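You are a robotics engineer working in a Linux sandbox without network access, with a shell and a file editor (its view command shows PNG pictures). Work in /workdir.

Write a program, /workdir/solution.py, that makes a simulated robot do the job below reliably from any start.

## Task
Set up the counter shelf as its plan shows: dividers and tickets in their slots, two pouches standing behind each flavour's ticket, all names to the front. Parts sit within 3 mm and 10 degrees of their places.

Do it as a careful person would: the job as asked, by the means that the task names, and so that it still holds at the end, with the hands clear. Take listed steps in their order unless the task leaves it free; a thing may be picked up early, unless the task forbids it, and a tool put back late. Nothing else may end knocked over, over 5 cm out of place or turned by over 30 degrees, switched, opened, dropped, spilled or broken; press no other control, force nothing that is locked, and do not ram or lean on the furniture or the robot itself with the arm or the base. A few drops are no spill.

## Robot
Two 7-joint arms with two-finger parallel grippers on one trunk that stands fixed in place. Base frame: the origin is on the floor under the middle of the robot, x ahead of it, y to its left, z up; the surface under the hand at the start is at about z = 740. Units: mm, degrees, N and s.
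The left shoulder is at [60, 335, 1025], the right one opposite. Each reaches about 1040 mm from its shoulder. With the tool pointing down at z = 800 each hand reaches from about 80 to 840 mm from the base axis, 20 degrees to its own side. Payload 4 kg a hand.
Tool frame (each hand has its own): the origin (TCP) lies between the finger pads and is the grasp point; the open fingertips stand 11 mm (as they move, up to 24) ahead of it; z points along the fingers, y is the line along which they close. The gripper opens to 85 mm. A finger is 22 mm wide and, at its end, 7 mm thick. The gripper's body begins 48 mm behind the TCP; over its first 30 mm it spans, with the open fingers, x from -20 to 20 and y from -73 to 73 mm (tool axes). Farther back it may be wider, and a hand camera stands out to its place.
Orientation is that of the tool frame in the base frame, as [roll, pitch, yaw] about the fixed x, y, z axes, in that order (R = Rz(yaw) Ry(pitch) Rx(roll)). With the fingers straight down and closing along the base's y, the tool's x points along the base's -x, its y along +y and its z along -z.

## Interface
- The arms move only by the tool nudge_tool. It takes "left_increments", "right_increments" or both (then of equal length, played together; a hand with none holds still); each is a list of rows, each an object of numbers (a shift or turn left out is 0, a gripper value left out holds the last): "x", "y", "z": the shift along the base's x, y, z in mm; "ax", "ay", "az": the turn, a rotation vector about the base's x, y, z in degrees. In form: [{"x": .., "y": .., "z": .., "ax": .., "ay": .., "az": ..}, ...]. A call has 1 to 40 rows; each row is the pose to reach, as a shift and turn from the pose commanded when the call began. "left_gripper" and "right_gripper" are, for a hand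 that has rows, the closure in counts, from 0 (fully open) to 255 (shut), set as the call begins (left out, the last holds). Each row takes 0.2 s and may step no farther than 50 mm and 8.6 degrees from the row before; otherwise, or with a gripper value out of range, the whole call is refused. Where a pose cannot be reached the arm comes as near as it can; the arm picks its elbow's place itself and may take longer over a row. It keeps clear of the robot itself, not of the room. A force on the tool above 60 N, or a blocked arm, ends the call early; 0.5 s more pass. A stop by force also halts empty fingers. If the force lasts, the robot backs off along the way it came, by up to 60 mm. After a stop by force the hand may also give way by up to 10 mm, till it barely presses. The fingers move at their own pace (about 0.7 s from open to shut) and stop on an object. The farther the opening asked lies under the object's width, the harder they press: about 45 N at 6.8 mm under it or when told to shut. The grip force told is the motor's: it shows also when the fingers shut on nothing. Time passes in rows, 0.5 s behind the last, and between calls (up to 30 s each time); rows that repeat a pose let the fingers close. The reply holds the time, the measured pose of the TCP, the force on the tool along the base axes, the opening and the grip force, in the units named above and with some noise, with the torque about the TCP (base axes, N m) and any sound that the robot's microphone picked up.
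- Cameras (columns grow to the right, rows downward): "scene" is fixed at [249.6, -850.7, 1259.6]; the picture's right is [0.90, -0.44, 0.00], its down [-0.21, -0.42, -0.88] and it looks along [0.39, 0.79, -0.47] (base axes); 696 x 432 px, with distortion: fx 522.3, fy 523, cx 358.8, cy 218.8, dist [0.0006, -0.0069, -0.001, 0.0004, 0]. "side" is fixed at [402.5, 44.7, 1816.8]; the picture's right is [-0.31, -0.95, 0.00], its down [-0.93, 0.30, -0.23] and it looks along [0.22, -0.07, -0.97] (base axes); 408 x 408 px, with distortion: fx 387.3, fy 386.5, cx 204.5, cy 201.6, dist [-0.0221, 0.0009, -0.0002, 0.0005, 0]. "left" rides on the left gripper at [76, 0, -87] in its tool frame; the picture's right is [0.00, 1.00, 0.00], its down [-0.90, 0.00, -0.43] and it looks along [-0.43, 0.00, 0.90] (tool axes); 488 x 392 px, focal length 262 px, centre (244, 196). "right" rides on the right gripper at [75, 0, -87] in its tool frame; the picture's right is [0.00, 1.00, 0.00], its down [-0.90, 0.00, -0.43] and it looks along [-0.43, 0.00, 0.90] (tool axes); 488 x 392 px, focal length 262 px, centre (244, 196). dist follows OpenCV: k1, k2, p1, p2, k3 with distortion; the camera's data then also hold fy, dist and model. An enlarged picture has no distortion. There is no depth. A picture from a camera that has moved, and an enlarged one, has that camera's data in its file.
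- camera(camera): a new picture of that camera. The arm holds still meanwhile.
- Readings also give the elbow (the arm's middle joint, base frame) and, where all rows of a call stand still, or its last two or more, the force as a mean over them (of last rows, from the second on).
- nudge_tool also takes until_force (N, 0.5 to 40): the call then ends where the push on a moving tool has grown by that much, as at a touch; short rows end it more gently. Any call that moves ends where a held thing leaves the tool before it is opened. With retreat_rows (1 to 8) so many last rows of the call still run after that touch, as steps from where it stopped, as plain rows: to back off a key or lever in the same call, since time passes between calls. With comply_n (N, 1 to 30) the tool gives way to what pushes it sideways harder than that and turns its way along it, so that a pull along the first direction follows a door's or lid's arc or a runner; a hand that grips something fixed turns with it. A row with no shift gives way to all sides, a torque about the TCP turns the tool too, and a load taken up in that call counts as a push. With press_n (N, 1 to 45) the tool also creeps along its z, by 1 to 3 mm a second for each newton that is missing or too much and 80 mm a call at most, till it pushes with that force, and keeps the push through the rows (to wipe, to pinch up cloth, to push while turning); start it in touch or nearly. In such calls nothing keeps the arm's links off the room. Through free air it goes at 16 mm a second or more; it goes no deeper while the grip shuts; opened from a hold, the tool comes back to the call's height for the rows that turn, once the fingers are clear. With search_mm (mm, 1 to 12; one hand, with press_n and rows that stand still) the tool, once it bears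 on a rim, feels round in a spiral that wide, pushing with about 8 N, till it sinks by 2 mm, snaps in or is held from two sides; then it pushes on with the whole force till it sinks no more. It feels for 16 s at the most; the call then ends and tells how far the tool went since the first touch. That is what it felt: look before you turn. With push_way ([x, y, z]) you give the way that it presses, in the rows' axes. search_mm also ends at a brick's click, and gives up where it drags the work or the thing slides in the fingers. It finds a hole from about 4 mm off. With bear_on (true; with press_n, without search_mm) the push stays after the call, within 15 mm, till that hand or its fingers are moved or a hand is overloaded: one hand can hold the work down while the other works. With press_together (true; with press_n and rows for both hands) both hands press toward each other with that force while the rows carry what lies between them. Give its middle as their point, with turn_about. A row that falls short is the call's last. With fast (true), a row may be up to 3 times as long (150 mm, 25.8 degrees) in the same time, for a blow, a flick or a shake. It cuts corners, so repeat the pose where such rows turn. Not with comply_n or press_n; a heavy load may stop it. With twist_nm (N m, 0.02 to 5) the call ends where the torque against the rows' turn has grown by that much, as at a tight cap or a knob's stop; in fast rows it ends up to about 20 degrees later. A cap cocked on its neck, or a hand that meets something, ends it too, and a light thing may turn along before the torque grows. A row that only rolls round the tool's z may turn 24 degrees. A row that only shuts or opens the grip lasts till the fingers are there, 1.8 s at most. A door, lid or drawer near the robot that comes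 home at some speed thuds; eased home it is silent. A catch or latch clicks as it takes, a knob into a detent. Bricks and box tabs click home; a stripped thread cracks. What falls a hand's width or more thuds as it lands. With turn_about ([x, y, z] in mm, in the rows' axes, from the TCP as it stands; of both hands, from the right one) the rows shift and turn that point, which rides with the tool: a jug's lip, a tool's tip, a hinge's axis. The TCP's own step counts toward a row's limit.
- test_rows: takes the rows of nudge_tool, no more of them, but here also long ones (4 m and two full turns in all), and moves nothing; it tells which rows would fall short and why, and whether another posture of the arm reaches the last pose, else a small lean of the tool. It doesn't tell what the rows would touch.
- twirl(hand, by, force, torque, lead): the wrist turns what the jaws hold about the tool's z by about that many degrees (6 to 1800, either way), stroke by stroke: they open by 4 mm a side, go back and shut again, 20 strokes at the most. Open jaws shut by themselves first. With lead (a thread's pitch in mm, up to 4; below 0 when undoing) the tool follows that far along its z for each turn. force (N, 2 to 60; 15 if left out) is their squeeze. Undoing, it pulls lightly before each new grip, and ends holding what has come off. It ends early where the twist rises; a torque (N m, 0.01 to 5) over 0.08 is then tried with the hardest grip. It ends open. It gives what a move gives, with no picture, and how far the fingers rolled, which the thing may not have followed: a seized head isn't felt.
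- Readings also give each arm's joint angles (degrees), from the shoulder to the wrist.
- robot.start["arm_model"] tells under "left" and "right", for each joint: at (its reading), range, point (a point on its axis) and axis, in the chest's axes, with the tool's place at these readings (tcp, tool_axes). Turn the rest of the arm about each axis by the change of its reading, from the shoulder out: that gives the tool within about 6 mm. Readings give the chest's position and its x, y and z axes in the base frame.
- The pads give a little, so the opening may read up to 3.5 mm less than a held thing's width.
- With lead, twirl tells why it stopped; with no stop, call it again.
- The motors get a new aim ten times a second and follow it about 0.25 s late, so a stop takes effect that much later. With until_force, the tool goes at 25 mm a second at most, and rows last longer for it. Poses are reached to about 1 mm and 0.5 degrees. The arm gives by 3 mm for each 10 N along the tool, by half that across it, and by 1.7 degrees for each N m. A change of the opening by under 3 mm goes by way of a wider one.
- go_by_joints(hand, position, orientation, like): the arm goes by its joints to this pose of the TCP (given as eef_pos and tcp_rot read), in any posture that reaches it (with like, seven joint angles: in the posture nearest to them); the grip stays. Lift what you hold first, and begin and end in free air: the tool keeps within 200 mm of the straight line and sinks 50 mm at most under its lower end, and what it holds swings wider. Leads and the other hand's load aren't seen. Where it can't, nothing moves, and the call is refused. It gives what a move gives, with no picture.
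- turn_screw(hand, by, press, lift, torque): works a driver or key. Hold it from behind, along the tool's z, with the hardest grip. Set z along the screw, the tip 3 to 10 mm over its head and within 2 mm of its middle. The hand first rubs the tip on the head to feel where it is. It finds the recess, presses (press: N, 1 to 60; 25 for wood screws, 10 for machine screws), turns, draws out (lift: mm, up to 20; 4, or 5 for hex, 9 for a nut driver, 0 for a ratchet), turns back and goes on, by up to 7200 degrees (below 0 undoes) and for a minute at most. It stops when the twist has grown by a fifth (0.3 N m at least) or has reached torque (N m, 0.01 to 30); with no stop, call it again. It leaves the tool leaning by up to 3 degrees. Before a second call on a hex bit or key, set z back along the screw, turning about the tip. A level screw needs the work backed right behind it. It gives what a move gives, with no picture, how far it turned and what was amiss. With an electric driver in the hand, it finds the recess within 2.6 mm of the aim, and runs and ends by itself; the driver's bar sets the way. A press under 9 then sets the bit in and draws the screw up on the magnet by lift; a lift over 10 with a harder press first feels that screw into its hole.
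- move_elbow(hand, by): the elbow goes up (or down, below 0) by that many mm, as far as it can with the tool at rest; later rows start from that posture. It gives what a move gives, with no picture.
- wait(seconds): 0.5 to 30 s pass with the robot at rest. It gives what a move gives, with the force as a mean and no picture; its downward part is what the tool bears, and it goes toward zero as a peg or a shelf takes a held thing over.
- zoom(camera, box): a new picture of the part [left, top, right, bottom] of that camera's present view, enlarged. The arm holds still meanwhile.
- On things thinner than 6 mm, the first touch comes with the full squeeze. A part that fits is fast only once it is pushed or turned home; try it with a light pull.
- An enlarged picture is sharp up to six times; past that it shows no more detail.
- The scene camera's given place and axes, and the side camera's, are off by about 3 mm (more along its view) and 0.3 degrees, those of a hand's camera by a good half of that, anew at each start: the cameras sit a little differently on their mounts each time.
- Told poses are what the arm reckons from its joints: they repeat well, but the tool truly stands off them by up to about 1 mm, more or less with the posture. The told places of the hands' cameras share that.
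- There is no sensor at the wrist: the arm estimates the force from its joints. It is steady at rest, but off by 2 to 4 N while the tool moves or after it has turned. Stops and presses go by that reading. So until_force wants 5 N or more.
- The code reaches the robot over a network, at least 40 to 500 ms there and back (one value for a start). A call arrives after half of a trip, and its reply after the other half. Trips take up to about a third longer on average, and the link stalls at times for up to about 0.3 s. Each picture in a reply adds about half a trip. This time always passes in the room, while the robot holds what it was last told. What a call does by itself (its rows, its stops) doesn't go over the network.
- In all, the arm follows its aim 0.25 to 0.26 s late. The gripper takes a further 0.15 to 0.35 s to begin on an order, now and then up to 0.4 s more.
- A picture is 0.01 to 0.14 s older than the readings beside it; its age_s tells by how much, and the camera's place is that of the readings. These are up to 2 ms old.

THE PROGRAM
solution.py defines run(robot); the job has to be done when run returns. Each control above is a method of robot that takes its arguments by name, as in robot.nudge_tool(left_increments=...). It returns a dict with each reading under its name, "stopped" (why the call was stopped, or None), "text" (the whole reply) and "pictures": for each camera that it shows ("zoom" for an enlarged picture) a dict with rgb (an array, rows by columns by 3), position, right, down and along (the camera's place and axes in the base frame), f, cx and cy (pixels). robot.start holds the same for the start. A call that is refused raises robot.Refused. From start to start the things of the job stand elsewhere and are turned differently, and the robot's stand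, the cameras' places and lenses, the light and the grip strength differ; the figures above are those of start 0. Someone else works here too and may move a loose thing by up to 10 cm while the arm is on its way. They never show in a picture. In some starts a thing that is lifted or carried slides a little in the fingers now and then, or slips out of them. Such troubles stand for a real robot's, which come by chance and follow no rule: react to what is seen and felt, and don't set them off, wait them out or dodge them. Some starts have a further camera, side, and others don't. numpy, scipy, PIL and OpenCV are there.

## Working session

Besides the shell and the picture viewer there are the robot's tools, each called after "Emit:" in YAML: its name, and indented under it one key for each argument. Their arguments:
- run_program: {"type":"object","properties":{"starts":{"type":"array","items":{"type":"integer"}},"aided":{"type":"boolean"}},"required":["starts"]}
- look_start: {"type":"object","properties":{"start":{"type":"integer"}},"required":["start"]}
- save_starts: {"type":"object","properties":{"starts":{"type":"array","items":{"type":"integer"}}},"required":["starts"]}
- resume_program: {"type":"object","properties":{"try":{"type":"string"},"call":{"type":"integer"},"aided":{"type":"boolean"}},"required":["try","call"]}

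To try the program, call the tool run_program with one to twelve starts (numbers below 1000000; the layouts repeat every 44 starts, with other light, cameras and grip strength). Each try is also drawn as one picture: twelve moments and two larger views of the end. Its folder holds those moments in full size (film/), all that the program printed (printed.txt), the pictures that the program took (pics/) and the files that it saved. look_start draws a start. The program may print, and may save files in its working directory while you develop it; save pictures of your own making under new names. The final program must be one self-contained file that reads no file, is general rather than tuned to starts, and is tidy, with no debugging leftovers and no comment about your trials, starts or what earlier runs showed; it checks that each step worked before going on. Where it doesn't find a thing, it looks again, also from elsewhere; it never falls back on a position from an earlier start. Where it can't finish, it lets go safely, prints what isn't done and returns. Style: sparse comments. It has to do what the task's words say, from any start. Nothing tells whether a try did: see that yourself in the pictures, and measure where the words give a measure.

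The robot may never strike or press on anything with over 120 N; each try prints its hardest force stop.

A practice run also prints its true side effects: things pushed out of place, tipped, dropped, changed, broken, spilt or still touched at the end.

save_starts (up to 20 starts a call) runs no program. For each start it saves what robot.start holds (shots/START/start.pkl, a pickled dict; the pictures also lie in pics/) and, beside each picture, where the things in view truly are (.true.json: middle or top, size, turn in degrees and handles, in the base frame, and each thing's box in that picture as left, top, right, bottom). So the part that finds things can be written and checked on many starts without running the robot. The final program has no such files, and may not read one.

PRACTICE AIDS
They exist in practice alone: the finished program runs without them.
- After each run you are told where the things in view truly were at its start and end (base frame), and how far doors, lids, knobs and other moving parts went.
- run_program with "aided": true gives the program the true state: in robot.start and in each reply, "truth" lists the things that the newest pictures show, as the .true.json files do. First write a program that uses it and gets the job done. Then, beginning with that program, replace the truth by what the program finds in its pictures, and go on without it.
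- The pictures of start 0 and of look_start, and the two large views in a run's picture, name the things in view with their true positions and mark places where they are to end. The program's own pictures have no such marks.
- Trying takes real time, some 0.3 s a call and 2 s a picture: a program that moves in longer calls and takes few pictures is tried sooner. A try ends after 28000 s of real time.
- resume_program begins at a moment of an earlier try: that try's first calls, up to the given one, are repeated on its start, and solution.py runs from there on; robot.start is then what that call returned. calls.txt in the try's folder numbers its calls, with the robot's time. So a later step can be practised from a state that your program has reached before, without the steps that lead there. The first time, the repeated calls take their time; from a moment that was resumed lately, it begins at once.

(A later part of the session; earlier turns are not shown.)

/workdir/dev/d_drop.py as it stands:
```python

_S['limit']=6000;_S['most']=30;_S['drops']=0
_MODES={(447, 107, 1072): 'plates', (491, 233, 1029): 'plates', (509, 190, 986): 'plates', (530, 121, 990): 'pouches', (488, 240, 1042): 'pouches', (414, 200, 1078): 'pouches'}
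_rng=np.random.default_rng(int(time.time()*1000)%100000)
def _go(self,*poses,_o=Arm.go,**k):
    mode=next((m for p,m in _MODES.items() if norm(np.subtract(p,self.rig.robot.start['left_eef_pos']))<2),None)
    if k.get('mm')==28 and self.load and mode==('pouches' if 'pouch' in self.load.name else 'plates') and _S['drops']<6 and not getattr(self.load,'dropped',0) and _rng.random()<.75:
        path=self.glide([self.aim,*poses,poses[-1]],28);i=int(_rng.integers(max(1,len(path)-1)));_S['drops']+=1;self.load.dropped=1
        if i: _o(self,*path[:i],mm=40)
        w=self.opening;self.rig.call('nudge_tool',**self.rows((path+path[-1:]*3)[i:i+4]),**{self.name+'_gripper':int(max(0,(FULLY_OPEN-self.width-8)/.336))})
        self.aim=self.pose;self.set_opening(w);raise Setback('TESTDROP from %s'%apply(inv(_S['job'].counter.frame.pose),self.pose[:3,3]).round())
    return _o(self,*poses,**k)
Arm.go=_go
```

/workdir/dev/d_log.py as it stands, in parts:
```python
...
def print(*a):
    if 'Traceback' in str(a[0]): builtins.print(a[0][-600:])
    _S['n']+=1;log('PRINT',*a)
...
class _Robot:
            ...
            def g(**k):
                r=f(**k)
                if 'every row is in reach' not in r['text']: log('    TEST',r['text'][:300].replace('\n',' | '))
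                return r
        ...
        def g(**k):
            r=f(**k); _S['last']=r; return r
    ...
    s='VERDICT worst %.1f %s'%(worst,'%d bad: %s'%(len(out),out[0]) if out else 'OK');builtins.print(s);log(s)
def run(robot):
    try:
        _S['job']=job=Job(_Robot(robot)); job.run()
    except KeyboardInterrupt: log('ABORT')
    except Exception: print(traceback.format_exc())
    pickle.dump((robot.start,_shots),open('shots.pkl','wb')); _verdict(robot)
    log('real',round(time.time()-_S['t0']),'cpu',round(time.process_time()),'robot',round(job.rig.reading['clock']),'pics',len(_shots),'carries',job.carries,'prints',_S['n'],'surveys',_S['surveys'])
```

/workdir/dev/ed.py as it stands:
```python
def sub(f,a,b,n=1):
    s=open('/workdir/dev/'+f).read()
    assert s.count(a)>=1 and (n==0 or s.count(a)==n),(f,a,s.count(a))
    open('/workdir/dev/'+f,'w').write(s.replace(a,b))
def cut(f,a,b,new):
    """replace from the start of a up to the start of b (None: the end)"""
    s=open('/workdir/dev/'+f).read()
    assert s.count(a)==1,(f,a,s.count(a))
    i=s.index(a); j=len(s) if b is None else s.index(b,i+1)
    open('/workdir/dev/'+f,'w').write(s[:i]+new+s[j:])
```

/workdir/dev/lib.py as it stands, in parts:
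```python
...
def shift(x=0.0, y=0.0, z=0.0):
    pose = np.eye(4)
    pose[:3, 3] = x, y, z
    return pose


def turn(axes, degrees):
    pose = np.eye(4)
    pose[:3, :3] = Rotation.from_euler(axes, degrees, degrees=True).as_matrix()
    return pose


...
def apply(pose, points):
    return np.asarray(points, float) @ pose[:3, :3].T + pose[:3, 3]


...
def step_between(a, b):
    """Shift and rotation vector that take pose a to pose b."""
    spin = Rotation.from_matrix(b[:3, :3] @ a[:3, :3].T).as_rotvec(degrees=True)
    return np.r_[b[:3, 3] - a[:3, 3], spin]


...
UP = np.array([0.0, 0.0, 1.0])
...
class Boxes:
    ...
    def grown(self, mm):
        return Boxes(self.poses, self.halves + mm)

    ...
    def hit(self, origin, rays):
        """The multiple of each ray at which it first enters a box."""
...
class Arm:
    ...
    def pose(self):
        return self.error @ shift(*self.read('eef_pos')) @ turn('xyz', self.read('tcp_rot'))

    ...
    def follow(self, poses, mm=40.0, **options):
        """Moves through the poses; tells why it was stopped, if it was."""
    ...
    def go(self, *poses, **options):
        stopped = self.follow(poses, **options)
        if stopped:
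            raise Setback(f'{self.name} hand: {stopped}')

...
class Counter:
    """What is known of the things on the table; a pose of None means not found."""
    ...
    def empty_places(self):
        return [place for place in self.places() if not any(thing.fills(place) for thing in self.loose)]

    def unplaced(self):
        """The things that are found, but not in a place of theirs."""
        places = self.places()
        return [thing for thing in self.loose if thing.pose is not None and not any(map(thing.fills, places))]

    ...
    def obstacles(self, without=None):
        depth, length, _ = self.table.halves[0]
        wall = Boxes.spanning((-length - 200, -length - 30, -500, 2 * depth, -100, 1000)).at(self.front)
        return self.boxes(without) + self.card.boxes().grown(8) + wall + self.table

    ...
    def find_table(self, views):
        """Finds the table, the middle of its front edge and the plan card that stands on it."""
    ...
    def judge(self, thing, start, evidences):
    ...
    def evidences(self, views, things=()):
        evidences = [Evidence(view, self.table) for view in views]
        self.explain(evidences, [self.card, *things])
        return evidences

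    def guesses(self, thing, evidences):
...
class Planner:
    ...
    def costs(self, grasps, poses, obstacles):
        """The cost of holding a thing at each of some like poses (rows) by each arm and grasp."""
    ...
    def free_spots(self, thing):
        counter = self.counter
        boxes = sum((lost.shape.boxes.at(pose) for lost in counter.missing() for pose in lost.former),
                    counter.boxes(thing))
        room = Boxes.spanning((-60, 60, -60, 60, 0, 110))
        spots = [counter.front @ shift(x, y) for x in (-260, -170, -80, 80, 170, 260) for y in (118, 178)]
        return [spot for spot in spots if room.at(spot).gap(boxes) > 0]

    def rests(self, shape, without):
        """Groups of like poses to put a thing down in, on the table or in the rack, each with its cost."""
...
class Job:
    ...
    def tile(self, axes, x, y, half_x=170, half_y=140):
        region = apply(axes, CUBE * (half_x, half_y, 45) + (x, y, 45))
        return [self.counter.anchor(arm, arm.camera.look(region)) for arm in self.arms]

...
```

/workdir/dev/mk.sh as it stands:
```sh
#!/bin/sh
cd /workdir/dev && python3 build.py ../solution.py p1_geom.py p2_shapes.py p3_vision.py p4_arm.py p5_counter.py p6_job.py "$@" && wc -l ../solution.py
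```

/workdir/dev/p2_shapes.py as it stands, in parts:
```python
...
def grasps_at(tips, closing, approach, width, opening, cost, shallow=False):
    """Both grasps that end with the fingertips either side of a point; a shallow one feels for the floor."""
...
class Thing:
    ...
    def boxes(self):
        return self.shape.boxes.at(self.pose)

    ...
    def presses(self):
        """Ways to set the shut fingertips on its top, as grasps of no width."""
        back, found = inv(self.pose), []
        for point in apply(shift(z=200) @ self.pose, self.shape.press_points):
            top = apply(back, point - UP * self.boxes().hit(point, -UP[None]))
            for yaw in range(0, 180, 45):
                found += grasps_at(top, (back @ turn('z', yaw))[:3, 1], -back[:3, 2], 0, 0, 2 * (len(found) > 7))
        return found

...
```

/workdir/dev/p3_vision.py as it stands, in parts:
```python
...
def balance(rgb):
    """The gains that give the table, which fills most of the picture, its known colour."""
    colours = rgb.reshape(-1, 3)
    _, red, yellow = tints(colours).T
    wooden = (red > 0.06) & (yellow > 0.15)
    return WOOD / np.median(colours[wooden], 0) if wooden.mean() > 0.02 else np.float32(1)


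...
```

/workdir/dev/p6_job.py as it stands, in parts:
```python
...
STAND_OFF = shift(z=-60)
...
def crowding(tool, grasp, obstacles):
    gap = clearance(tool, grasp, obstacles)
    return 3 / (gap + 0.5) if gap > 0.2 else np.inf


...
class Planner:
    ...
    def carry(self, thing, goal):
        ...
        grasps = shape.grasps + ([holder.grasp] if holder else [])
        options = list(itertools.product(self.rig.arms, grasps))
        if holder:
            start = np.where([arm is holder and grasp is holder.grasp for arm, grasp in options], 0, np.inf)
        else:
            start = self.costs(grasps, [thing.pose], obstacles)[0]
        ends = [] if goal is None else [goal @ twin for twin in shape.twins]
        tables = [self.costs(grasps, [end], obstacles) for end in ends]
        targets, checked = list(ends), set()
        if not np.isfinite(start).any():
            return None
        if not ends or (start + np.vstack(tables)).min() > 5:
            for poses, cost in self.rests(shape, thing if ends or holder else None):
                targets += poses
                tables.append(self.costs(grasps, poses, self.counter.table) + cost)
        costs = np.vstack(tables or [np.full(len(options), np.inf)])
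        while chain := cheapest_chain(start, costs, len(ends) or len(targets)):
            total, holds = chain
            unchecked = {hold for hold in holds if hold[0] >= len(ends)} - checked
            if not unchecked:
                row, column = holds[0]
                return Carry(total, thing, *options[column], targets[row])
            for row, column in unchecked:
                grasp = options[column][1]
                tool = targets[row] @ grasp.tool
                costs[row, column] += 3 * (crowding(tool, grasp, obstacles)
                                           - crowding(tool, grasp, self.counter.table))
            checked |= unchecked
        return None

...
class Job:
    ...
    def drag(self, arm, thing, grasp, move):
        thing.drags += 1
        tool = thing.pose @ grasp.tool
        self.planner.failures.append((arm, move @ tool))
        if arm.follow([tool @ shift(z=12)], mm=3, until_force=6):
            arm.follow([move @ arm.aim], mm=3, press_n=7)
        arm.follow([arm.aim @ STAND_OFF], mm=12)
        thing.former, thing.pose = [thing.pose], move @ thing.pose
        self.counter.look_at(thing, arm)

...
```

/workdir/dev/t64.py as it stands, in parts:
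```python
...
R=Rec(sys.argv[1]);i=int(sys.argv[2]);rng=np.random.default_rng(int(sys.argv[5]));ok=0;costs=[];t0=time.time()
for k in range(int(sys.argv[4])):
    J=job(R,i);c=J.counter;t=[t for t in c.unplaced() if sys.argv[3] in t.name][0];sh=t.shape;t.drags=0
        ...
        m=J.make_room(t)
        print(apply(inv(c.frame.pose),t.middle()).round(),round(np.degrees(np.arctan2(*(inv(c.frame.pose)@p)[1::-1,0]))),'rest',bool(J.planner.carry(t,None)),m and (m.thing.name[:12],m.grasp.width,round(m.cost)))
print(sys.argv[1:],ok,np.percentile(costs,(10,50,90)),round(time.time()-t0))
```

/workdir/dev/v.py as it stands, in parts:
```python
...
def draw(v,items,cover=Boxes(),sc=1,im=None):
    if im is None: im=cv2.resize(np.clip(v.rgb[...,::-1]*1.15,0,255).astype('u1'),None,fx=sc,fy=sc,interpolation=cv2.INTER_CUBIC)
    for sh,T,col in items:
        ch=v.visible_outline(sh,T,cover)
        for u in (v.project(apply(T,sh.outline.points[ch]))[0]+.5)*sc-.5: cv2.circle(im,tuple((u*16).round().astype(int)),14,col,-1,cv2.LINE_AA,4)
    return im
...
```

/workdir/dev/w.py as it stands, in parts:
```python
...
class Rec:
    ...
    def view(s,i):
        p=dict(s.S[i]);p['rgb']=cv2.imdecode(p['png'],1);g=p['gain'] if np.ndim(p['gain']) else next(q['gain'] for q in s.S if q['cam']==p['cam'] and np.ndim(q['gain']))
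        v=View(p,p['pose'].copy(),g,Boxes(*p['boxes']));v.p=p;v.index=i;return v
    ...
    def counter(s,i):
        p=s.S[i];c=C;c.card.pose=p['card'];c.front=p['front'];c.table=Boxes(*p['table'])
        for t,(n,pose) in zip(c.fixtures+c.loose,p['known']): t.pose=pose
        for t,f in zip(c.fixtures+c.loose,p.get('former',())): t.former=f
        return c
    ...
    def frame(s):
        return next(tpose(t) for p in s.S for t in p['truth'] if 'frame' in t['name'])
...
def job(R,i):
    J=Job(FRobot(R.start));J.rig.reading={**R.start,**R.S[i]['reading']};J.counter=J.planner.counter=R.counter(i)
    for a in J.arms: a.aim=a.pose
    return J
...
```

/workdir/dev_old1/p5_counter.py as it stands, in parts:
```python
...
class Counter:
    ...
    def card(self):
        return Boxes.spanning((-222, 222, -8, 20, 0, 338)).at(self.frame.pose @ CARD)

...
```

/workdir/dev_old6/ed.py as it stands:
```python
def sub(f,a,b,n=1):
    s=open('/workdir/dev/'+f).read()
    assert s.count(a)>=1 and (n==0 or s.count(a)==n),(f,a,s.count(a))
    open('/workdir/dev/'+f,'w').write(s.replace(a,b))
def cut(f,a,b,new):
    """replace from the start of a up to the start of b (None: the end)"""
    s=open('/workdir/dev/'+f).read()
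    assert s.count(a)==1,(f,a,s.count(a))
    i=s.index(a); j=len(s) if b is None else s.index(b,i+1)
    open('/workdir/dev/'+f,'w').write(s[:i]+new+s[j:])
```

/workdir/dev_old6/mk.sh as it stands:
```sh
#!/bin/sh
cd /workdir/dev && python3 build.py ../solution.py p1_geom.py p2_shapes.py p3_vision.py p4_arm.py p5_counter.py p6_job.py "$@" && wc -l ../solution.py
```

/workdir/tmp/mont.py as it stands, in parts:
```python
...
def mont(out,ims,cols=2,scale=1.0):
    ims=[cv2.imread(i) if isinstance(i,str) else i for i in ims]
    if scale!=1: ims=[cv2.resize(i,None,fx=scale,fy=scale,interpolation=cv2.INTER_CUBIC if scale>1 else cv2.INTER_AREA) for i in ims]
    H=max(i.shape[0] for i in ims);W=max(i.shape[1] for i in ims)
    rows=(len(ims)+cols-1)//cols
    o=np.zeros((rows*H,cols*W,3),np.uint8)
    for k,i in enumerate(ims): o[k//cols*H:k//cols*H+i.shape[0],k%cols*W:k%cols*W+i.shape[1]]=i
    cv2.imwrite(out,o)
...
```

```bash
cd /workdir/dev && cat > t65.py <<'E'
from w import *
for n,i in (('015_start13',82),('015_start13',66),('015_start17',100),('015_start17',84),('015_start21',66)):
    R=Rec(n);J=job(R,i);c=J.counter;t=[t for t in c.unplaced() if 'ticket' in t.name][0];sh=t.shape;P=J.planner;ob=c.obstacles(t)
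    goal=[q for q in c.empty_places() if q.shape is sh][0]
    print(n,t.name,[a.pose[:3,3].round() for a in J.arms],len(P.free_spots(t)))
    W=np.tile([g.width for g in sh.grasps],2);L=np.arange(len(W))<len(W)/2
    for poses,cost in P.rests(sh,t)+[([goal.pose],0)]:
        T=np.vstack([P.costs(sh.grasps,[p],ob) for p in poses[::3]])
        print('  ',poses[0][2,:3].round(),len(poses),[(w,int(np.isfinite(T[:,(W==w)&L]).sum()),int(np.isfinite(T[:,(W==w)&~L]).sum())) for w in (3,36,60)])
E
python3 t65.py
```

```text
015_start13 ratlami sev ticket [array([ 408.,  331., 1155.]), array([471., 144., 852.])] 12
   [0. 1. 0.] 216 [(3, 0, 0), (36, 184, 892), (60, 84, 624)]
   [ 0. -1.  0.] 216 [(3, 0, 0), (36, 184, 892), (60, 84, 624)]
   [0. 0. 1.] 216 [(3, 348, 1340), (36, 0, 0), (60, 100, 512)]
   [-0.  0. -1.] 216 [(3, 348, 1340), (36, 0, 0), (60, 100, 512)]
   [ 0. -0.  1.] 4 [(3, 16, 62), (36, 0, 0), (60, 2, 14)]
   [-1. -0.  0.] 4 [(3, 8, 43), (36, 2, 18), (60, 0, 0)]
   [-0. -0. -1.] 4 [(3, 16, 62), (36, 0, 0), (60, 2, 14)]
   [ 1. -0. -0.] 4 [(3, 8, 43), (36, 2, 18), (60, 0, 0)]
   [-0.  0.  1.] 1 [(3, 4, 19), (36, 0, 0), (60, 0, 8)]
015_start13 aloo sev ticket [array([472., -85., 851.]), array([ 416., -262., 1156.])] 12
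   [0. 1. 0.] 216 [(3, 0, 0), (36, 692, 312), (60, 528, 168)]
   [ 0. -1.  0.] 216 [(3, 0, 0), (36, 692, 312), (60, 528, 168)]
   [0. 0. 1.] 216 [(3, 1166, 406), (36, 0, 0), (60, 488, 116)]
   [-0.  0. -1.] 216 [(3, 1166, 406), (36, 0, 0), (60, 488, 116)]
   [ 0. -0.  1.] 2 [(3, 24, 0), (36, 0, 0), (60, 8, 0)]
   [-1. -0.  0.] 2 [(3, 17, 0), (36, 10, 0), (60, 0, 0)]
   [-0. -0. -1.] 2 [(3, 24, 0), (36, 0, 0), (60, 8, 0)]
   [ 1. -0. -0.] 2 [(3, 17, 0), (36, 10, 0), (60, 0, 0)]
   [-0.  0.  1.] 1 [(3, 33, 8), (36, 0, 0), (60, 0, 2)]
015_start17 ratlami sev ticket [array([573., 111., 851.]), array([ 480., -317., 1140.])] 12
   [0. 1. 0.] 216 [(3, 0, 0), (36, 1144, 772), (60, 820, 580)]
   [ 0. -1.  0.] 216 [(3, 0, 0), (36, 1144, 772), (60, 820, 580)]
   [0. 0. 1.] 216 [(3, 1566, 1040), (36, 0, 0), (60, 612, 416)]
   [-0.  0. -1.] 216 [(3, 1566, 1040), (36, 0, 0), (60, 612, 416)]
   [ 0. -0.  1.] 4 [(3, 63, 26), (36, 0, 0), (60, 14, 2)]
   [-1. -0.  0.] 4 [(3, 46, 18), (36, 16, 4), (60, 0, 0)]
   [-0. -0. -1.] 4 [(3, 63, 26), (36, 0, 0), (60, 14, 2)]
   [ 1. -0. -0.] 4 [(3, 46, 18), (36, 16, 4), (60, 0, 0)]
   [ 0. -0.  1.] 1 [(3, 19, 11), (36, 0, 0), (60, 6, 0)]
015_start17 aloo sev ticket [array([ 570., -133.,  851.]), array([ 480., -317., 1140.])] 12
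   [0. 1. 0.] 216 [(3, 0, 0), (36, 1132, 468), (60, 820, 248)]
   [ 0. -1.  0.] 216 [(3, 0, 0), (36, 1132, 468), (60, 820, 248)]
   [0. 0. 1.] 216 [(3, 1556, 502), (36, 0, 0), (60, 612, 148)]
   [-0.  0. -1.] 216 [(3, 1556, 502), (36, 0, 0), (60, 612, 148)]
   [ 0. -0.  1.] 2 [(3, 25, 0), (36, 0, 0), (60, 8, 0)]
   [-1. -0.  0.] 2 [(3, 20, 0), (36, 10, 0), (60, 0, 0)]
   [-0. -0. -1.] 2 [(3, 25, 0), (36, 0, 0), (60, 8, 0)]
   [ 1. -0. -0.] 2 [(3, 20, 0), (36, 10, 0), (60, 0, 0)]
   [ 0. -0.  1.] 1 [(3, 26, 0), (36, 0, 0), (60, 4, 2)]
015_start21 aloo sev ticket [array([ 522., -136.,  851.]), array([ 446., -318., 1149.])] 12
   [0. 1. 0.] 216 [(3, 0, 0), (36, 1056, 384), (60, 704, 232)]
   [ 0. -1.  0.] 216 [(3, 0, 0), (36, 1056, 384), (60, 704, 232)]
   [0. 0. 1.] 216 [(3, 1458, 482), (36, 0, 0), (60, 532, 144)]
   [-0.  0. -1.] 216 [(3, 1458, 482), (36, 0, 0), (60, 532, 144)]
   [ 0. -0.  1.] 2 [(3, 25, 0), (36, 0, 0), (60, 8, 0)]
   [-1. -0.  0.] 2 [(3, 20, 0), (36, 10, 0), (60, 0, 0)]
   [-0. -0. -1.] 2 [(3, 25, 0), (36, 0, 0), (60, 8, 0)]
   [ 1. -0. -0.] 2 [(3, 20, 0), (36, 10, 0), (60, 0, 0)]
   [ 0. -0.  1.] 1 [(3, 32, 8), (36, 0, 0), (60, 2, 2)]
```

```bash
cd /workdir/dev && sed -i 's/^for k in range(int(sys.argv\[4\])):/while R.S[i]["tag"] or R.S[i]["f"]>263: i-=1\n&/; s/m.grasp.width,round/int(m.grasp.width),round/' t64.py
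export OMP_NUM_THREADS=1 OPENBLAS_NUM_THREADS=1; (python3 t64.py 015_start17 42 divider 40 2; python3 t64.py 015_start17 100 ticket 60 0;python3 t64.py 015_start17 160 pouch 50 4)>../tmp/o1 2>&1 & sleep 3; (python3 t64.py 015_start13 42 divider 40 3; python3 t64.py 015_start13 82 ticket 60 1;python3 t64.py 015_start13 140 pouch 50 5) >../tmp/o2 2>&1; wait; cat ../tmp/o1 ../tmp/o2
```

```text
[-301.   50.   12.] -159 rest False ('pudina mix p', 68, 2)
[64. 95.  2.] -13 rest False None
[ 213. -133.   11.] 100 rest False ('divider', 0, -1)
['015_start17', '42', 'divider', '40', '2'] 37 [19.22 21.2  23.23] 82
[-328.   39.   12.] 12 rest False ('pudina mix p', 68, 2)
[-77.  99.   2.] -7 rest False None
[220.   8.  11.] 86 rest False ('gathiya pouc', 68, 2)
[-33.  12.  24.] 83 rest False ('divider', 3, 3)
[327.  78.  11.] 166 rest False ('gathiya pouc', 68, 2)
[-56. -14.  24.] -104 rest False None
[-271.   92.    2.] -154 rest False ('ratlami sev ', 68, 2)
[134.  23.  24.] -7 rest False None
[-50.  91.   2.] -9 rest False None
[119.  30.  24.] -87 rest False ('divider', 3, 3)
[-327. -191.   12.] -3 rest True ('ratlami sev ', 0, -6)
['015_start17', '100', 'ticket', '60', '0'] 49 [ 8.24 11.13 14.21] 141
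[262.  87.  20.] -60 rest False None
[219.  95.  20.] -106 rest False None
[263.  81.  20.] -96 rest False None
[-217.   65.   20.] 2 rest False None
['015_start17', '160', 'pouch', '50', '4'] 46 [ 6.7   8.98 14.84] 54
[-211.   -9.   11.] -89 rest False ('ratlami sev ', 68, 2)
[-218.   85.   11.] -135 rest False ('divider', 0, -3)
[207.  23.  12.] 91 rest False ('divider', 0, 1)
['015_start13', '42', 'divider', '40', '3'] 37 [20.82 22.2  31.23] 84
[-224.   87.    1.] -174 rest True ('ratlami sev ', 0, -2)
[211. -36.  12.] -77 rest False ('ratlami sev ', 0, 1)
[234.  40.  12.] -44 rest True ('ratlami sev ', 0, -2)
[242. -58.  12.] -68 rest True ('gathiya pouc', 68, 2)
[-197.   95.    1.] -87 rest False ('ratlami sev ', 0, 6)
[  93. -166.   18.] 137 rest True ('ratlami sev ', 0, -8)
[ 33. -90.  10.] 180 rest True ('ratlami sev ', 0, -3)
[-296. -239.    1.] 50 rest True ('ratlami sev ', 0, 3)
[  27. -238.    2.] -80 rest True ('ratlami sev ', 0, -5)
[ 207. -129.    2.] 98 rest True ('ratlami sev ', 0, -3)
[147.  16.  24.] 98 rest False ('ratlami sev ', 0, -2)
['015_start13', '82', 'ticket', '60', '1'] 49 [ 5.67 10.96 16.13] 204
['015_start13', '140', 'pouch', '50', '5'] 50 [ 3.3   7.88 14.71] 57
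```

```bash
cd /workdir/dev && python3 - <<'E'
from ed import *
sub('p6_job.py',"tables.append(self.costs(grasps, poses, self.counter.table) + cost)","tables.append(self.costs(grasps, poses, floor) + cost)")
sub('p6_job.py',"""3 * (crowding(tool, grasp, obstacles)
                                           - crowding(tool, grasp, self.counter.table))""","3 * (crowding(tool, grasp, obstacles) - min(crowding(tool, grasp, floor), 5))")
sub('p6_job.py',"targets, checked = list(ends), set()","targets, checked, floor = list(ends), set(), self.counter.table.grown((500, 500, 0))")
sub('p2_shapes.py',"""        for point in apply(shift(z=200) @ self.pose, self.shape.press_points):
            top = apply(back, point - UP * self.boxes().hit(point, -UP[None]))
            for yaw in range(0, 180, 45):
                found += grasps_at(top, (back @ turn('z', yaw))[:3, 1], -back[:3, 2], 0, 0, 2 * (len(found) > 7))
""","""        for point, cost in zip(apply(shift(z=200) @ self.pose, self.shape.press_points), (0, 2, 2)):
            top = point - UP * self.boxes().hit(point, -UP[None])
            for lean, yaw in itertools.product((0, 20, 35), (-45, 0, 45, 90)):
                axes = back @ turn('zy', (yaw, -lean))
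                found += grasps_at(apply(back, top + UP * lean / 7), axes[:3, 1], -axes[:3, 2], 0, 0, cost + lean / 15)
""")
sub('p6_job.py',"""        if arm.follow([tool @ shift(z=12)], mm=3, until_force=6):
            arm.follow([move @ arm.aim], mm=3, press_n=7)
        arm.follow([arm.aim @ STAND_OFF], mm=12)
""","""        arm.go(shift(z=12) @ tool, mm=12)
        if arm.follow([shift(z=-12) @ tool], mm=2, until_force=6):
            arm.follow([move @ arm.aim], mm=3, press_n=7, push_way=[0, 0, -1])
        arm.follow([shift(z=10) @ arm.aim, arm.aim @ STAND_OFF], mm=12)
""")
E
export OMP_NUM_THREADS=1 OPENBLAS_NUM_THREADS=1; (python3 t64.py 015_start17 100 ticket 60 0;python3 t64.py 015_start17 160 pouch 50 4)>../tmp/o1 2>&1 & sleep 3; (python3 t64.py 015_start13 82 ticket 60 1) >../tmp/o2 2>&1; wait; cat ../tmp/o1 ../tmp/o2; cat t51.py; for n in 16 21; do grep -E "^(SURVEY|PRINT| NOPLAN)" ../runs/015_start$n/log.txt | cut -c1-100 | uniq -c| tail -14; done
```

```text
[-328.   39.   12.] 12 rest False ('pudina mix p', 68, 2)
[-77.  99.   2.] -7 rest False None
[220.   8.  11.] 86 rest False ('ratlami sev ', 0, 8)
[-33.  12.  24.] 83 rest False ('ratlami sev ', 0, 2)
[327.  78.  11.] 166 rest False ('gathiya pouc', 68, 2)
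[-56. -14.  24.] -104 rest False ('ratlami sev ', 0, -2)
[-271.   92.    2.] -154 rest False ('ratlami sev ', 68, 2)
[134.  23.  24.] -7 rest False ('ratlami sev ', 0, 1)
[-50.  91.   2.] -9 rest False None
[119.  30.  24.] -87 rest False ('ratlami sev ', 0, 1)
['015_start17', '100', 'ticket', '60', '0'] 50 [ 8.28 11.29 14.81] 149
[262.  87.  20.] -60 rest False ('aloo sev pou', 0, 13)
[219.  95.  20.] -106 rest False ('gathiya pouc', 68, 2)
[263.  81.  20.] -96 rest False ('gathiya pouc', 68, 2)
[-217.   65.   20.] 2 rest False ('ratlami sev ', 68, 2)
['015_start17', '160', 'pouch', '50', '4'] 46 [ 6.7   8.98 14.84] 56
[211. -36.  12.] -77 rest False ('ratlami sev ', 0, 1)
[-197.   95.    1.] -87 rest False ('ratlami sev ', 0, 6)
[147.  16.  24.] 98 rest False ('ratlami sev ', 0, -2)
['015_start13', '82', 'ticket', '60', '1'] 57 [ 5.68 11.56 18.41] 155
from w import *
R=Rec(sys.argv[1]);J=job(R,int(sys.argv[2]));c=J.counter;P=J.planner
for t in c.unplaced():
    if t.name!=sys.argv[3]: continue
    print(t.name,apply(inv(c.frame.pose),t.middle()),t.pose[2,:3])
    G=t.shape.grasps;ob=c.obstacles(t);s=P.costs(G,[t.pose],ob)[0].reshape(2,-1)
    for pl in J.due(False):
        if pl.shape is not t.shape: continue
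        print(' ',show(c,P.carry(t,pl.pose)))
    e=np.min([P.costs(G,[pl.pose@tw],ob)[0].reshape(2,-1) for tw in t.shape.twins for pl in J.due(False) if pl.shape is t.shape],0)
    for k,g in enumerate(G):
        tool=t.pose@g.tool
        if np.isfinite(e[:,k]).any() and tool[2,2]<-.5: print('   ',g.tool[:3,3].round(),g.tool[:3,2],'start',s[:,k],'gap %.1f'%clearance(tool,g,ob),'reach',np.array([reach_cost(a,tool) for a in J.arms]),'end',e[:,k])
    if len(sys.argv)>4: break
      1 SURVEY 924-950 t3231 cpu 42 frame moved 0.7 missing []
      2  NOPLAN gathiya pouch False None 0.0s
      1 SURVEY 950-976 t3307 cpu 53 frame moved 0.7 missing []
     10  NOPLAN gathiya pouch False None 0.0s
      2  NOPLAN gathiya pouch False None 0.1s
      1 SURVEY 1048-1062 t3645 cpu 7 frame moved 0.3 missing []
      2  NOPLAN gathiya pouch False None 0.1s
      1 SURVEY 1062-1088 t3691 cpu 35 frame moved 0.5 missing []
      2  NOPLAN gathiya pouch False None 0.1s
      1 SURVEY 1088-1114 t3765 cpu 35 frame moved 0.1 missing []
      2  NOPLAN gathiya pouch False None 0.1s
      1 SURVEY 1114-1152 t3911 cpu 56 frame moved 0.1 missing []
      1 PRINT not done: divider
      2 PRINT not done: gathiya pouch
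      1 SURVEY 886-912 t3670 cpu 20 frame moved 0.6 missing []
      1  NOPLAN pudina pouch True None 0.1s
      1  NOPLAN pudina pouch False None 0.1s
      1  NOPLAN pudina pouch True None 0.1s
      1  NOPLAN pudina pouch False None 0.1s
      1  NOPLAN pudina pouch True None 0.1s
      1 SURVEY 912-938 t3757 cpu 20 frame moved 0.7 missing []
      1  NOPLAN pudina pouch True None 0.1s
      1  NOPLAN pudina pouch False None 0.1s
      1  NOPLAN pudina pouch True None 0.1s
      1  NOPLAN pudina pouch False None 0.1s
      1  NOPLAN pudina pouch True None 0.1s
      1 SURVEY 938-964 t3845 cpu 20 frame moved 0.4 missing []
      1 PRINT not done: pudina pouch
```

```bash
cd /workdir/dev; for n in 16 21; do grep -E "^(SURVEY|PRINT TEST)" ../runs/015_start$n/log.txt | cut -c1-42 | tr '\n' ';' | sed 's/SURVEY //g; s/ cpu [^;]*//g; s/PRINT TESTDROP from//g'; echo; wc -l ../runs/015_start$n/calls.txt; done; sed -n 400,404p ../runs/015_start21/calls.txt | cut -c1-120; grep -n "FIND.*pudina pouch" ../runs/015_start21/log.txt | cut -c1-120|head -5;  grep -n "FIND.*gathiya pouch" ../runs/015_start16/log.txt | cut -c1-120 | head -6
```

```text
4-30 t72; [-146 12 240];130-156 t569; [-141 -351 93];160-186 t664; [45 26 200];226-264 t972; [45 20 160];292-330 t1226;372-410 t1521;424-450 t1623;450-488 t1770;500-514 t1838;514-552 t1958;552-590 t2080; [-36 -219 160];594-632 t2213;632-670 t2334;670-708 t2453; [108 -283 129];736-762 t2638;762-788 t2702;788-814 t2778;910-924 t3187;924-950 t3231;950-976 t3307;1048-1062 t3645;1062-1088 t3691;1088-1114 t3765;1114-1152 t3911;
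2200 ../runs/015_start16/calls.txt
4-30 t104; [343 -14 240];134-160 t672; [-326 -167 120];164-190 t800;206-220 t928; [-11 -239 200];260-286 t1210; [-76 -287 158];314-340 t1454; [64 -232 121];404-430 t1850; [120 -37 240];506-532 t2302;608-646 t2674;658-696 t2867;696-734 t3026;734-772 t3184;796-834 t3426;834-860 t3499;872-886 t3597;886-912 t3670;912-938 t3757;938-964 t3845;
1872 ../runs/015_start21/calls.txt
400 838.3 s nudge_tool
401 838.5 s zoom
402 839.0 s zoom
403 841.0 s nudge_tool
404 843.8 s nudge_tool
27:  FIND 6+24 pudina pouch [-376.3 1 56.3] ERR [-0.3 1 0.3] y96 t0/0 e0.58 c0.64 a0.82 o0.1
31:  FIND 6+24 pudina pouch [380.5 -131.2 13.7] up [0 -99 -14] ERR [0.5 2.8 -1.3] y-87 t97/98 e0.68 c0.34 a1.49 o0.1
548: FIND 316+24 pudina pouch [-43 -396.3 9.7] up [0 -99 -14] ERR [0 -0.3 -1.3] y140 t97/98 e0.64 c0.26 a0.88 o0.1
887: FIND 508+24 pudina pouch [16.1 -93.4 17.6] up [33 94 -11] ERR [2.1 0.6 -0.4] y-179 t96/97 e0.61 c0.65 a3.89 o0.2
1094: FIND 698+24 pudina pouch [16.4 -93.5 17] up [31 94 -12] ERR [2.4 0.5 0] y-179 t96/97 e0.63 c0.68 a3.95 o0.2
26:  FIND 6+24 gathiya pouch [273.9 9.8 56.2] ERR [-0.1 1.8 0.2] y78 t0/0 e0.72 c0.75 a0.99 o0.1
30:  FIND 6+24 gathiya pouch [-269.3 -120.2 16.1] up [0 99 -14] ERR [1.7 -1.2 2.1] y87 t100/98 e0.61 c0.75 a1.79 o0.1
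510: FIND 294+36 gathiya pouch [31.9 9.7 59] up [-1 -74 67] ERR [-1.1 -0.3 0] y-86 t47/48 e0.85 c0.35 a4.57 o0.2
692: FIND 426+24 gathiya pouch [52 26.3 45.8] up [-10 -96 25] ERR [-2 -0.7 -0.2] y179 t75/76 e0.82 c0.48 a3.24 o0.2
708: FIND 452+24 gathiya pouch [52.4 26.2 45.7] up [-9 -96 25] ERR [-1.6 -0.8 -0.3] y179 t75/76 e0.81 c0.58 a3.21 o0.2
718: FIND 452+36 gathiya pouch [-171.1 -289.1 52.2] ERR [1.9 -1.1 0.2] y-91 t0/0 e0.56 c0.20 a1.70 o0.1
```

```bash
cd /workdir/dev && python3 mkdrop.py 600 && ./mk.sh d_log.py d_drop.py; awk '$2>=2301.5' ../runs/015_start21/calls.txt | head -3;  awk '$2>=1622.5' ../runs/015_start16/calls.txt | head -3
```

```text
2042 ../solution.py
1144 2302.3 s go_by_joints
1145 2302.6 s zoom
1146 2303.2 s zoom
938 1622.6 s go_by_joints
939 1622.7 s zoom
940 1623.2 s zoom
```

Emit:
resume_program:
  try: "015_start16"
  call: 938
  aided: true

```text
start 16: the program crashed; ended at 1623 s after 3 calls; force stops 0; side effects: none; picture: runs/016_start16/film.png
truly, at the start (base frame, mm): counter shelf frame middle [748.0, -70.0, 777.0], turned -90.0 degrees; row divider middle [596.0, -34.0, 766.0], turned -90.0 degrees; row divider middle [596.0, -70.0, 766.0], turned -90.0 degrees; row divider middle [596.0, -106.0, 766.0], turned -90.0 degrees; aloo sev ticket middle [572.0, -185.0, 766.0], turned -90.0 degrees; small aloo sev pouch middle [629.0, 312.0, 755.0], turned -86.0 degrees; small aloo sev pouch middle [749.0, -445.0, 796.0], turned -86.0 degrees; ratlami sev ticket middle [572.0, 45.0, 766.0], turned -90.0 degrees; small ratlami sev pouch middle [638.0, -337.0, 755.0], turned 81.0 degrees; small ratlami sev pouch middle [748.0, 204.0, 797.0], turned -100.0 degrees; gathiya ticket middle [620.0, -185.0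, 766.0], turned -90.0 degrees; small gathiya pouch middle [629.0, 201.0, 754.0], turned 87.0 degrees; small gathiya pouch middle [756.0, -344.0, 796.0], turned 78.0 degrees; pudina mix ticket middle [620.0, 45.0, 766.0], turned -90.0 degrees; small pudina mix pouch middle [631.0, -434.0, 755.0], turned -91.0 degrees; small pudina mix pouch middle [747.0, 307.0, 796.0], turned 96.0 degrees
truly, at the end (base frame, mm): counter shelf frame middle [748.0, -70.0, 777.0], turned -90.0 degrees; row divider middle [597.0, -35.0, 766.0], turned -90.0 degrees; row divider middle [757.0, -161.0, 772.0], turned -90.0 degrees; row divider middle [757.0, 20.0, 772.0], turned -90.0 degrees; aloo sev ticket middle [692.0, 66.0, 772.0], turned -91.0 degrees; small aloo sev pouch middle [629.0, 312.0, 755.0], turned -86.0 degrees; small aloo sev pouch middle [777.0, 66.0, 806.0], turned -93.0 degrees; ratlami sev ticket middle [692.0, -25.0, 772.0], turned -91.0 degrees; small ratlami sev pouch middle [776.0, -25.0, 807.0], turned -93.0 degrees; small ratlami sev pouch middle [717.0, 216.0, 755.0], turned -162.0 degrees; gathiya ticket middle [692.0, -115.0, 772.0], turned -91.0 degrees; small gathiya pouch middle [459.0, 103.0, 792.0], turned -91.0 degrees; small gathiya pouch middle [774.0, -123.0, 786.0], turned 178.0 degrees; pudina mix ticket middle [692.0, -205.0, 772.0], turned -91.0 degrees; small pudina mix pouch middle [631.0, -434.0, 755.0], turned -91.0 degrees; small pudina mix pouch middle [747.0, 307.0, 796.0], turned 96.0 degrees
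Traceback (most recent call last):
  File "solution.py", line 2025, in run
    _S['job']=job=Job(_Robot(robot)); job.run()
                  ~~~^^^^^^^^^^^^^^^
  File "solution.py", line 1602, in __init__
    self.rig = Rig(robot)
               ~~~^^^^^^^
  File "solution.py", line 869, in __init__
    self.arms = left, right = Arm(self, 'left'), Arm(self, 'right')
                              ~~~^^^^^^^^^^^^^^
  File "solution.py", line 890, in __init__
    self.camera = Camera(self, start['pictures'][name])
                               ~~~~~~~~~~~~~~~~~^^^^^^
KeyError: 'left'

VERDICT worst 275.8 7 bad: divider
Traceback (most recent call last):
  File "solution.py", line 2029, in run
    log('real',round(time.time()-_S['t0']),'cpu',round(time.process_time()),'robot',round(job.rig.reading['clock']),'pics',len(_shots),'carries',job.carries,'prints',_S['n'],'surveys',_S['surveys'])
                                                                                          ^^^
UnboundLocalError: cannot access local variable 'job' where it is not associated with a value
```

```bash
cd /workdir/dev && python3 - <<'E'
from ed import *
sub('d_log.py',"""def run(robot):
    try:
""","""def run(robot):
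    for cam in ('left','right'):
        if cam not in robot.start['pictures']: robot.start['pictures'][cam]=robot.camera(camera=cam)['pictures'][cam]
    try:
""")
E
./mk.sh d_log.py d_drop.py
```

```text
2044 ../solution.py
```

Emit:
resume_program:
  try: "015_start16"
  call: 938
  aided: true

```text
start 16: the program ran to its end; ended at 1680 s after 19 calls; force stops 0; side effects: none; picture: runs/017_start16/film.png
truly, at the start (base frame, mm): counter shelf frame middle [748.0, -70.0, 777.0], turned -90.0 degrees; row divider middle [596.0, -34.0, 766.0], turned -90.0 degrees; row divider middle [596.0, -70.0, 766.0], turned -90.0 degrees; row divider middle [596.0, -106.0, 766.0], turned -90.0 degrees; aloo sev ticket middle [572.0, -185.0, 766.0], turned -90.0 degrees; small aloo sev pouch middle [629.0, 312.0, 755.0], turned -86.0 degrees; small aloo sev pouch middle [749.0, -445.0, 796.0], turned -86.0 degrees; ratlami sev ticket middle [572.0, 45.0, 766.0], turned -90.0 degrees; small ratlami sev pouch middle [638.0, -337.0, 755.0], turned 81.0 degrees; small ratlami sev pouch middle [748.0, 204.0, 797.0], turned -100.0 degrees; gathiya ticket middle [620.0, -185.0, 766.0], turned -90.0 degrees; small gathiya pouch middle [629.0, 201.0, 754.0], turned 87.0 degrees; small gathiya pouch middle [756.0, -344.0, 796.0], turned 78.0 degrees; pudina mix ticket middle [620.0, 45.0, 766.0], turned -90.0 degrees; small pudina mix pouch middle [631.0, -434.0, 755.0], turned -91.0 degrees; small pudina mix pouch middle [747.0, 307.0, 796.0], turned 96.0 degrees
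truly, at the end (base frame, mm): counter shelf frame middle [748.0, -70.0, 777.0], turned -90.0 degrees; row divider middle [597.0, -35.0, 766.0], turned -90.0 degrees; row divider middle [757.0, -161.0, 772.0], turned -90.0 degrees; row divider middle [757.0, 20.0, 772.0], turned -90.0 degrees; aloo sev ticket middle [692.0, 66.0, 772.0], turned -91.0 degrees; small aloo sev pouch middle [629.0, 312.0, 755.0], turned -86.0 degrees; small aloo sev pouch middle [777.0, 66.0, 806.0], turned -93.0 degrees; ratlami sev ticket middle [692.0, -25.0, 772.0], turned -91.0 degrees; small ratlami sev pouch middle [776.0, -25.0, 807.0], turned -93.0 degrees; small ratlami sev pouch middle [717.0, 216.0, 755.0], turned -162.0 degrees; gathiya ticket middle [692.0, -115.0, 772.0], turned -91.0 degrees; small gathiya pouch middle [459.0, 103.0, 792.0], turned -91.0 degrees; small gathiya pouch middle [774.0, -123.0, 786.0], turned 178.0 degrees; pudina mix ticket middle [692.0, -205.0, 772.0], turned -91.0 degrees; small pudina mix pouch middle [631.0, -434.0, 755.0], turned -91.0 degrees; small pudina mix pouch middle [747.0, 307.0, 796.0], turned 96.0 degrees
VERDICT worst 275.8 7 bad: divider
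```

```bash
cd /workdir/dev; grep -v FINAL ../runs/017_start16/log.txt | cut -c1-150; cat > t66.py <<'E'
from w import *
R=Rec(sys.argv[1]);c=Counter();V=[]
for i in range(2,8):
    v=R.view(i);v.rgb=v.rgb*balance(v.rgb);V.append(v)
    if i%2:
        print(c.find_table(V),c.front[:3,3],c.card.pose[:3,3]);ev=c.evidences(V)
        for s in c.guesses(c.frame,ev)+[R.frame()]:
            s=c.judge(c.frame,s,ev);print('  ',step_between(R.frame(),s.pose),s[1:])
mont('/workdir/tmp/a.png',[draw(v,[(c.card.shape,c.card.pose,(0,255,0))]) for v in V[:4]],4)
E
python3 t66.py 017_start16
```

```text
    1626.7 l g [447.3 282.3 1160.9] q [-14 0 2 94 -30 78 -92] E 55 334 F [-4 4 -4] w 85.2 0.0
    1631.0 r g [447.9 -282.6 1162.1] q [-22 0 -6 93 -30 78 -92] E 55 -334 F [-2 -4 0] w 85.2 0.2
    1639.1 l g [494.9 188.9 1194] q [1 -1 -13 88 -6 64 -110] E 52 336 F [-4 2 -2] w 85.2 0.0
    1641.5 r g [495.9 -189.3 1195.3] q [-7 0 -21 87 -6 64 -111] E 53 -335 F [-1 -4 0] w 85.2 0.1
    1660.7 l g [409 343.8 1107.6] q [-25 1 13 109 -42 80 -11] E 65 338 F [-5 2 -3] w 85.2 0.0
    1666.4 r g [409.7 -342.7 1108.6] q [-33 1 5 108 -42 79 -11] E 64 -339 F [-1 -2 0] w 85.2 0.0
PRINT stopped: the table, the plan or the frame wasnt found
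PRINT not done: the whole shelf
VERDICT worst 275.8 7 bad: divider
real 96 cpu 35 robot 1666 pics 8 carries 0 prints 2 surveys 0
True [288. -72. 740.] [897.82 -71.19 744.97]
   [ 132.51 -102.08   -0.     -0.     -0.     -3.15] (np.float64(0.12454940484315478), np.float64(-0.6749855411025759), np.float64(0.35923980964749574), 0.0)
   [158.23  13.67  -0.     0.    -0.    -0.08] (np.float64(0.1491345002837557), np.float64(-0.6157189078607241), np.float64(0.23444913515796575), 0.0)
   [-1.24 -1.46 -0.    0.   -0.   -0.64] (np.float64(0.29744174557604525), np.float64(-0.2573598560879848), np.float64(0.5881246128082817), 0.0)
True [280. -72. 740.] [898.03 -71.38 744.98]
   [38.76 -0.61 -0.    0.   -0.    2.53] (np.float64(0.18812018752664803), np.float64(-0.2389957228402639), np.float64(1.2046799317447958), 0.0)
   [  -2.24 -112.29   -0.      0.     -0.     -0.24] (np.float64(0.20557304030417806), np.float64(-0.23080069493168595), np.float64(1.0802984469457315), 0.0)
   [-1.04 -1.27 -0.    0.    0.   -0.53] (np.float64(0.30252244753300567), np.float64(-0.22219504692414757), np.float64(1.2021835504942264), 0.0)
True [280. -72. 740.] [897.74 -71.42 744.89]
   [293.82 -17.67   0.     0.    -0.    30.78] (np.float64(0.12698807154006736), np.float64(-0.9535037529175198), np.float64(0.016926049663475422), 0.0)
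   [519.06 -57.07   0.     0.     0.     5.26] (np.float64(0.0699744954617295), np.float64(-0.9998972161025567), np.float64(0.04430287189073626), 0.0)
   [-0.89 -1.23 -0.    0.   -0.   -0.53] (np.float64(0.2874861793673683), np.float64(-0.2740327068979637), np.float64(1.6815919005453759), 0.0)
```

```bash
cd /workdir/dev && cat > t67.py <<'E'
from w import *
for n in sys.argv[1:]:
    R=Rec(n);c=Counter();V=[]
    for i in (2,3):
        v=R.view(i);v.rgb=v.rgb*balance(v.rgb);V.append(v)
    ok=c.find_table(V);ev=c.evidences(V)
    S=sorted((c.judge(c.frame,s,ev) for s in c.guesses(c.frame,ev)),key=lambda s:-s.promise)
    print(n,ok,*[(step_between(R.frame(),s.pose)[[0,1,5]].round(1).tolist(),np.round(s[1:4],2).tolist()) for s in S[:1]],[round(float(s.promise),2) for s in S])
E
cat >> d_log.py <<'E'
def _find0(self,things,ev,*a,_o=Counter.find,**k):
    if things==[self.frame] and _S['job'].rig.reading['clock']>200: self.frame.pose=_S['frame'];return
    return _o(self,things,ev,*a,**k)
Counter.find=_find0
E
./mk.sh d_log.py d_drop.py
export OMP_NUM_THREADS=1 OPENBLAS_NUM_THREADS=1; python3 t67.py 012_start{0,1,2,3,4,5,6,8} 014_start10 >../tmp/o1 2>&1 & sleep 3; python3 t67.py 015_start{11,12,13,14,15,16,17,20,21} >../tmp/o2 2>&1; wait; cat ../tmp/o1 ../tmp/o2
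```

```text
2048 ../solution.py
012_start0 True ([1.5, -0.6, 0.0], [0.47, 0.72, 0.58]) [0.83, 0.53]
012_start1 True ([1.0, 0.9, 0.0], [0.5, 0.72, 0.57]) [0.86, 0.54]
012_start2 True ([-0.4, 3.3, 0.1], [0.46, 0.71, 0.58]) [0.81, 0.3]
012_start3 True ([0.5, 0.8, -0.1], [0.53, 0.71, 0.57]) [0.88, 0.88]
012_start4 True ([-0.7, -0.8, -0.1], [0.45, 0.71, 0.57]) [0.81, 0.52]
012_start5 True ([-0.9, -0.0, -0.3], [0.4, 0.7, 0.58]) [0.75, 0.47]
012_start6 True ([-0.2, -1.4, 0.2], [0.42, 0.71, 0.57]) [0.78, 0.58]
012_start8 True ([-0.1, -1.7, 0.0], [0.5, 0.73, 0.59]) [0.86, 0.3]
014_start10 True ([-1.7, -1.3, 0.1], [0.48, 0.68, 0.59]) [0.82, 0.51]
015_start11 True ([-1.2, 1.1, 0.3], [0.56, 0.74, 0.59]) [0.93, 0.62]
015_start12 True ([-1.7, 0.6, 0.3], [0.51, 0.72, 0.58]) [0.87, 0.3]
015_start13 True ([-1.0, -0.3, -0.2], [0.38, 0.7, 0.57]) [0.73, 0.42]
015_start14 True ([-1.2, 0.3, 0.1], [0.47, 0.69, 0.57]) [0.82, 0.32]
015_start15 True ([-0.1, 1.0, -0.3], [0.49, 0.7, 0.59]) [0.83, 0.34]
015_start16 True ([-1.9, -0.6, -0.1], [0.42, 0.67, 0.59]) [0.76, 0.3]
015_start17 True ([-2.7, -0.8, 0.5], [0.5, 0.72, 0.59]) [0.86, 0.09]
015_start20 True ([-1.3, 1.6, 0.5], [0.5, 0.68, 0.58]) [0.84, 0.53]
015_start21 True ([-3.9, -0.3, 0.1], [0.45, 0.7, 0.58]) [0.8, 0.27]
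```

Emit:
resume_program:
  try: "015_start16"
  call: 938
  aided: true

```text
start 16: the program ran to its end; ended at 2074 s after 235 calls; force stops 0; side effects: none; picture: runs/018_start16/film.png
truly, at the start (base frame, mm): counter shelf frame middle [748.0, -70.0, 777.0], turned -90.0 degrees; row divider middle [596.0, -34.0, 766.0], turned -90.0 degrees; row divider middle [596.0, -70.0, 766.0], turned -90.0 degrees; row divider middle [596.0, -106.0, 766.0], turned -90.0 degrees; aloo sev ticket middle [572.0, -185.0, 766.0], turned -90.0 degrees; small aloo sev pouch middle [629.0, 312.0, 755.0], turned -86.0 degrees; small aloo sev pouch middle [749.0, -445.0, 796.0], turned -86.0 degrees; ratlami sev ticket middle [572.0, 45.0, 766.0], turned -90.0 degrees; small ratlami sev pouch middle [638.0, -337.0, 755.0], turned 81.0 degrees; small ratlami sev pouch middle [748.0, 204.0, 797.0], turned -100.0 degrees; gathiya ticket middle [620.0, -185.0, 766.0], turned -90.0 degrees; small gathiya pouch middle [629.0, 201.0, 754.0], turned 87.0 degrees; small gathiya pouch middle [756.0, -344.0, 796.0], turned 78.0 degrees; pudina mix ticket middle [620.0, 45.0, 766.0], turned -90.0 degrees; small pudina mix pouch middle [631.0, -434.0, 755.0], turned -91.0 degrees; small pudina mix pouch middle [747.0, 307.0, 796.0], turned 96.0 degrees
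truly, at the end (base frame, mm): counter shelf frame middle [748.0, -70.0, 777.0], turned -90.0 degrees; row divider middle [757.0, -70.0, 772.0], turned -90.0 degrees; row divider middle [757.0, -161.0, 772.0], turned -90.0 degrees; row divider middle [757.0, 20.0, 772.0], turned -90.0 degrees; aloo sev ticket middle [692.0, 66.0, 772.0], turned -91.0 degrees; small aloo sev pouch middle [629.0, 312.0, 755.0], turned -86.0 degrees; small aloo sev pouch middle [777.0, 66.0, 806.0], turned -93.0 degrees; ratlami sev ticket middle [692.0, -25.0, 772.0], turned -91.0 degrees; small ratlami sev pouch middle [776.0, -25.0, 807.0], turned -93.0 degrees; small ratlami sev pouch middle [717.0, 216.0, 755.0], turned -162.0 degrees; gathiya ticket middle [692.0, -115.0, 772.0], turned -91.0 degrees; small gathiya pouch middle [459.0, 103.0, 792.0], turned -91.0 degrees; small gathiya pouch middle [405.0, -151.0, 792.0], turned 30.0 degrees; pudina mix ticket middle [692.0, -205.0, 772.0], turned -91.0 degrees; small pudina mix pouch middle [631.0, -434.0, 755.0], turned -91.0 degrees; small pudina mix pouch middle [747.0, 307.0, 796.0], turned 96.0 degrees
VERDICT worst 373.0 6 bad: gathiya pouch
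```

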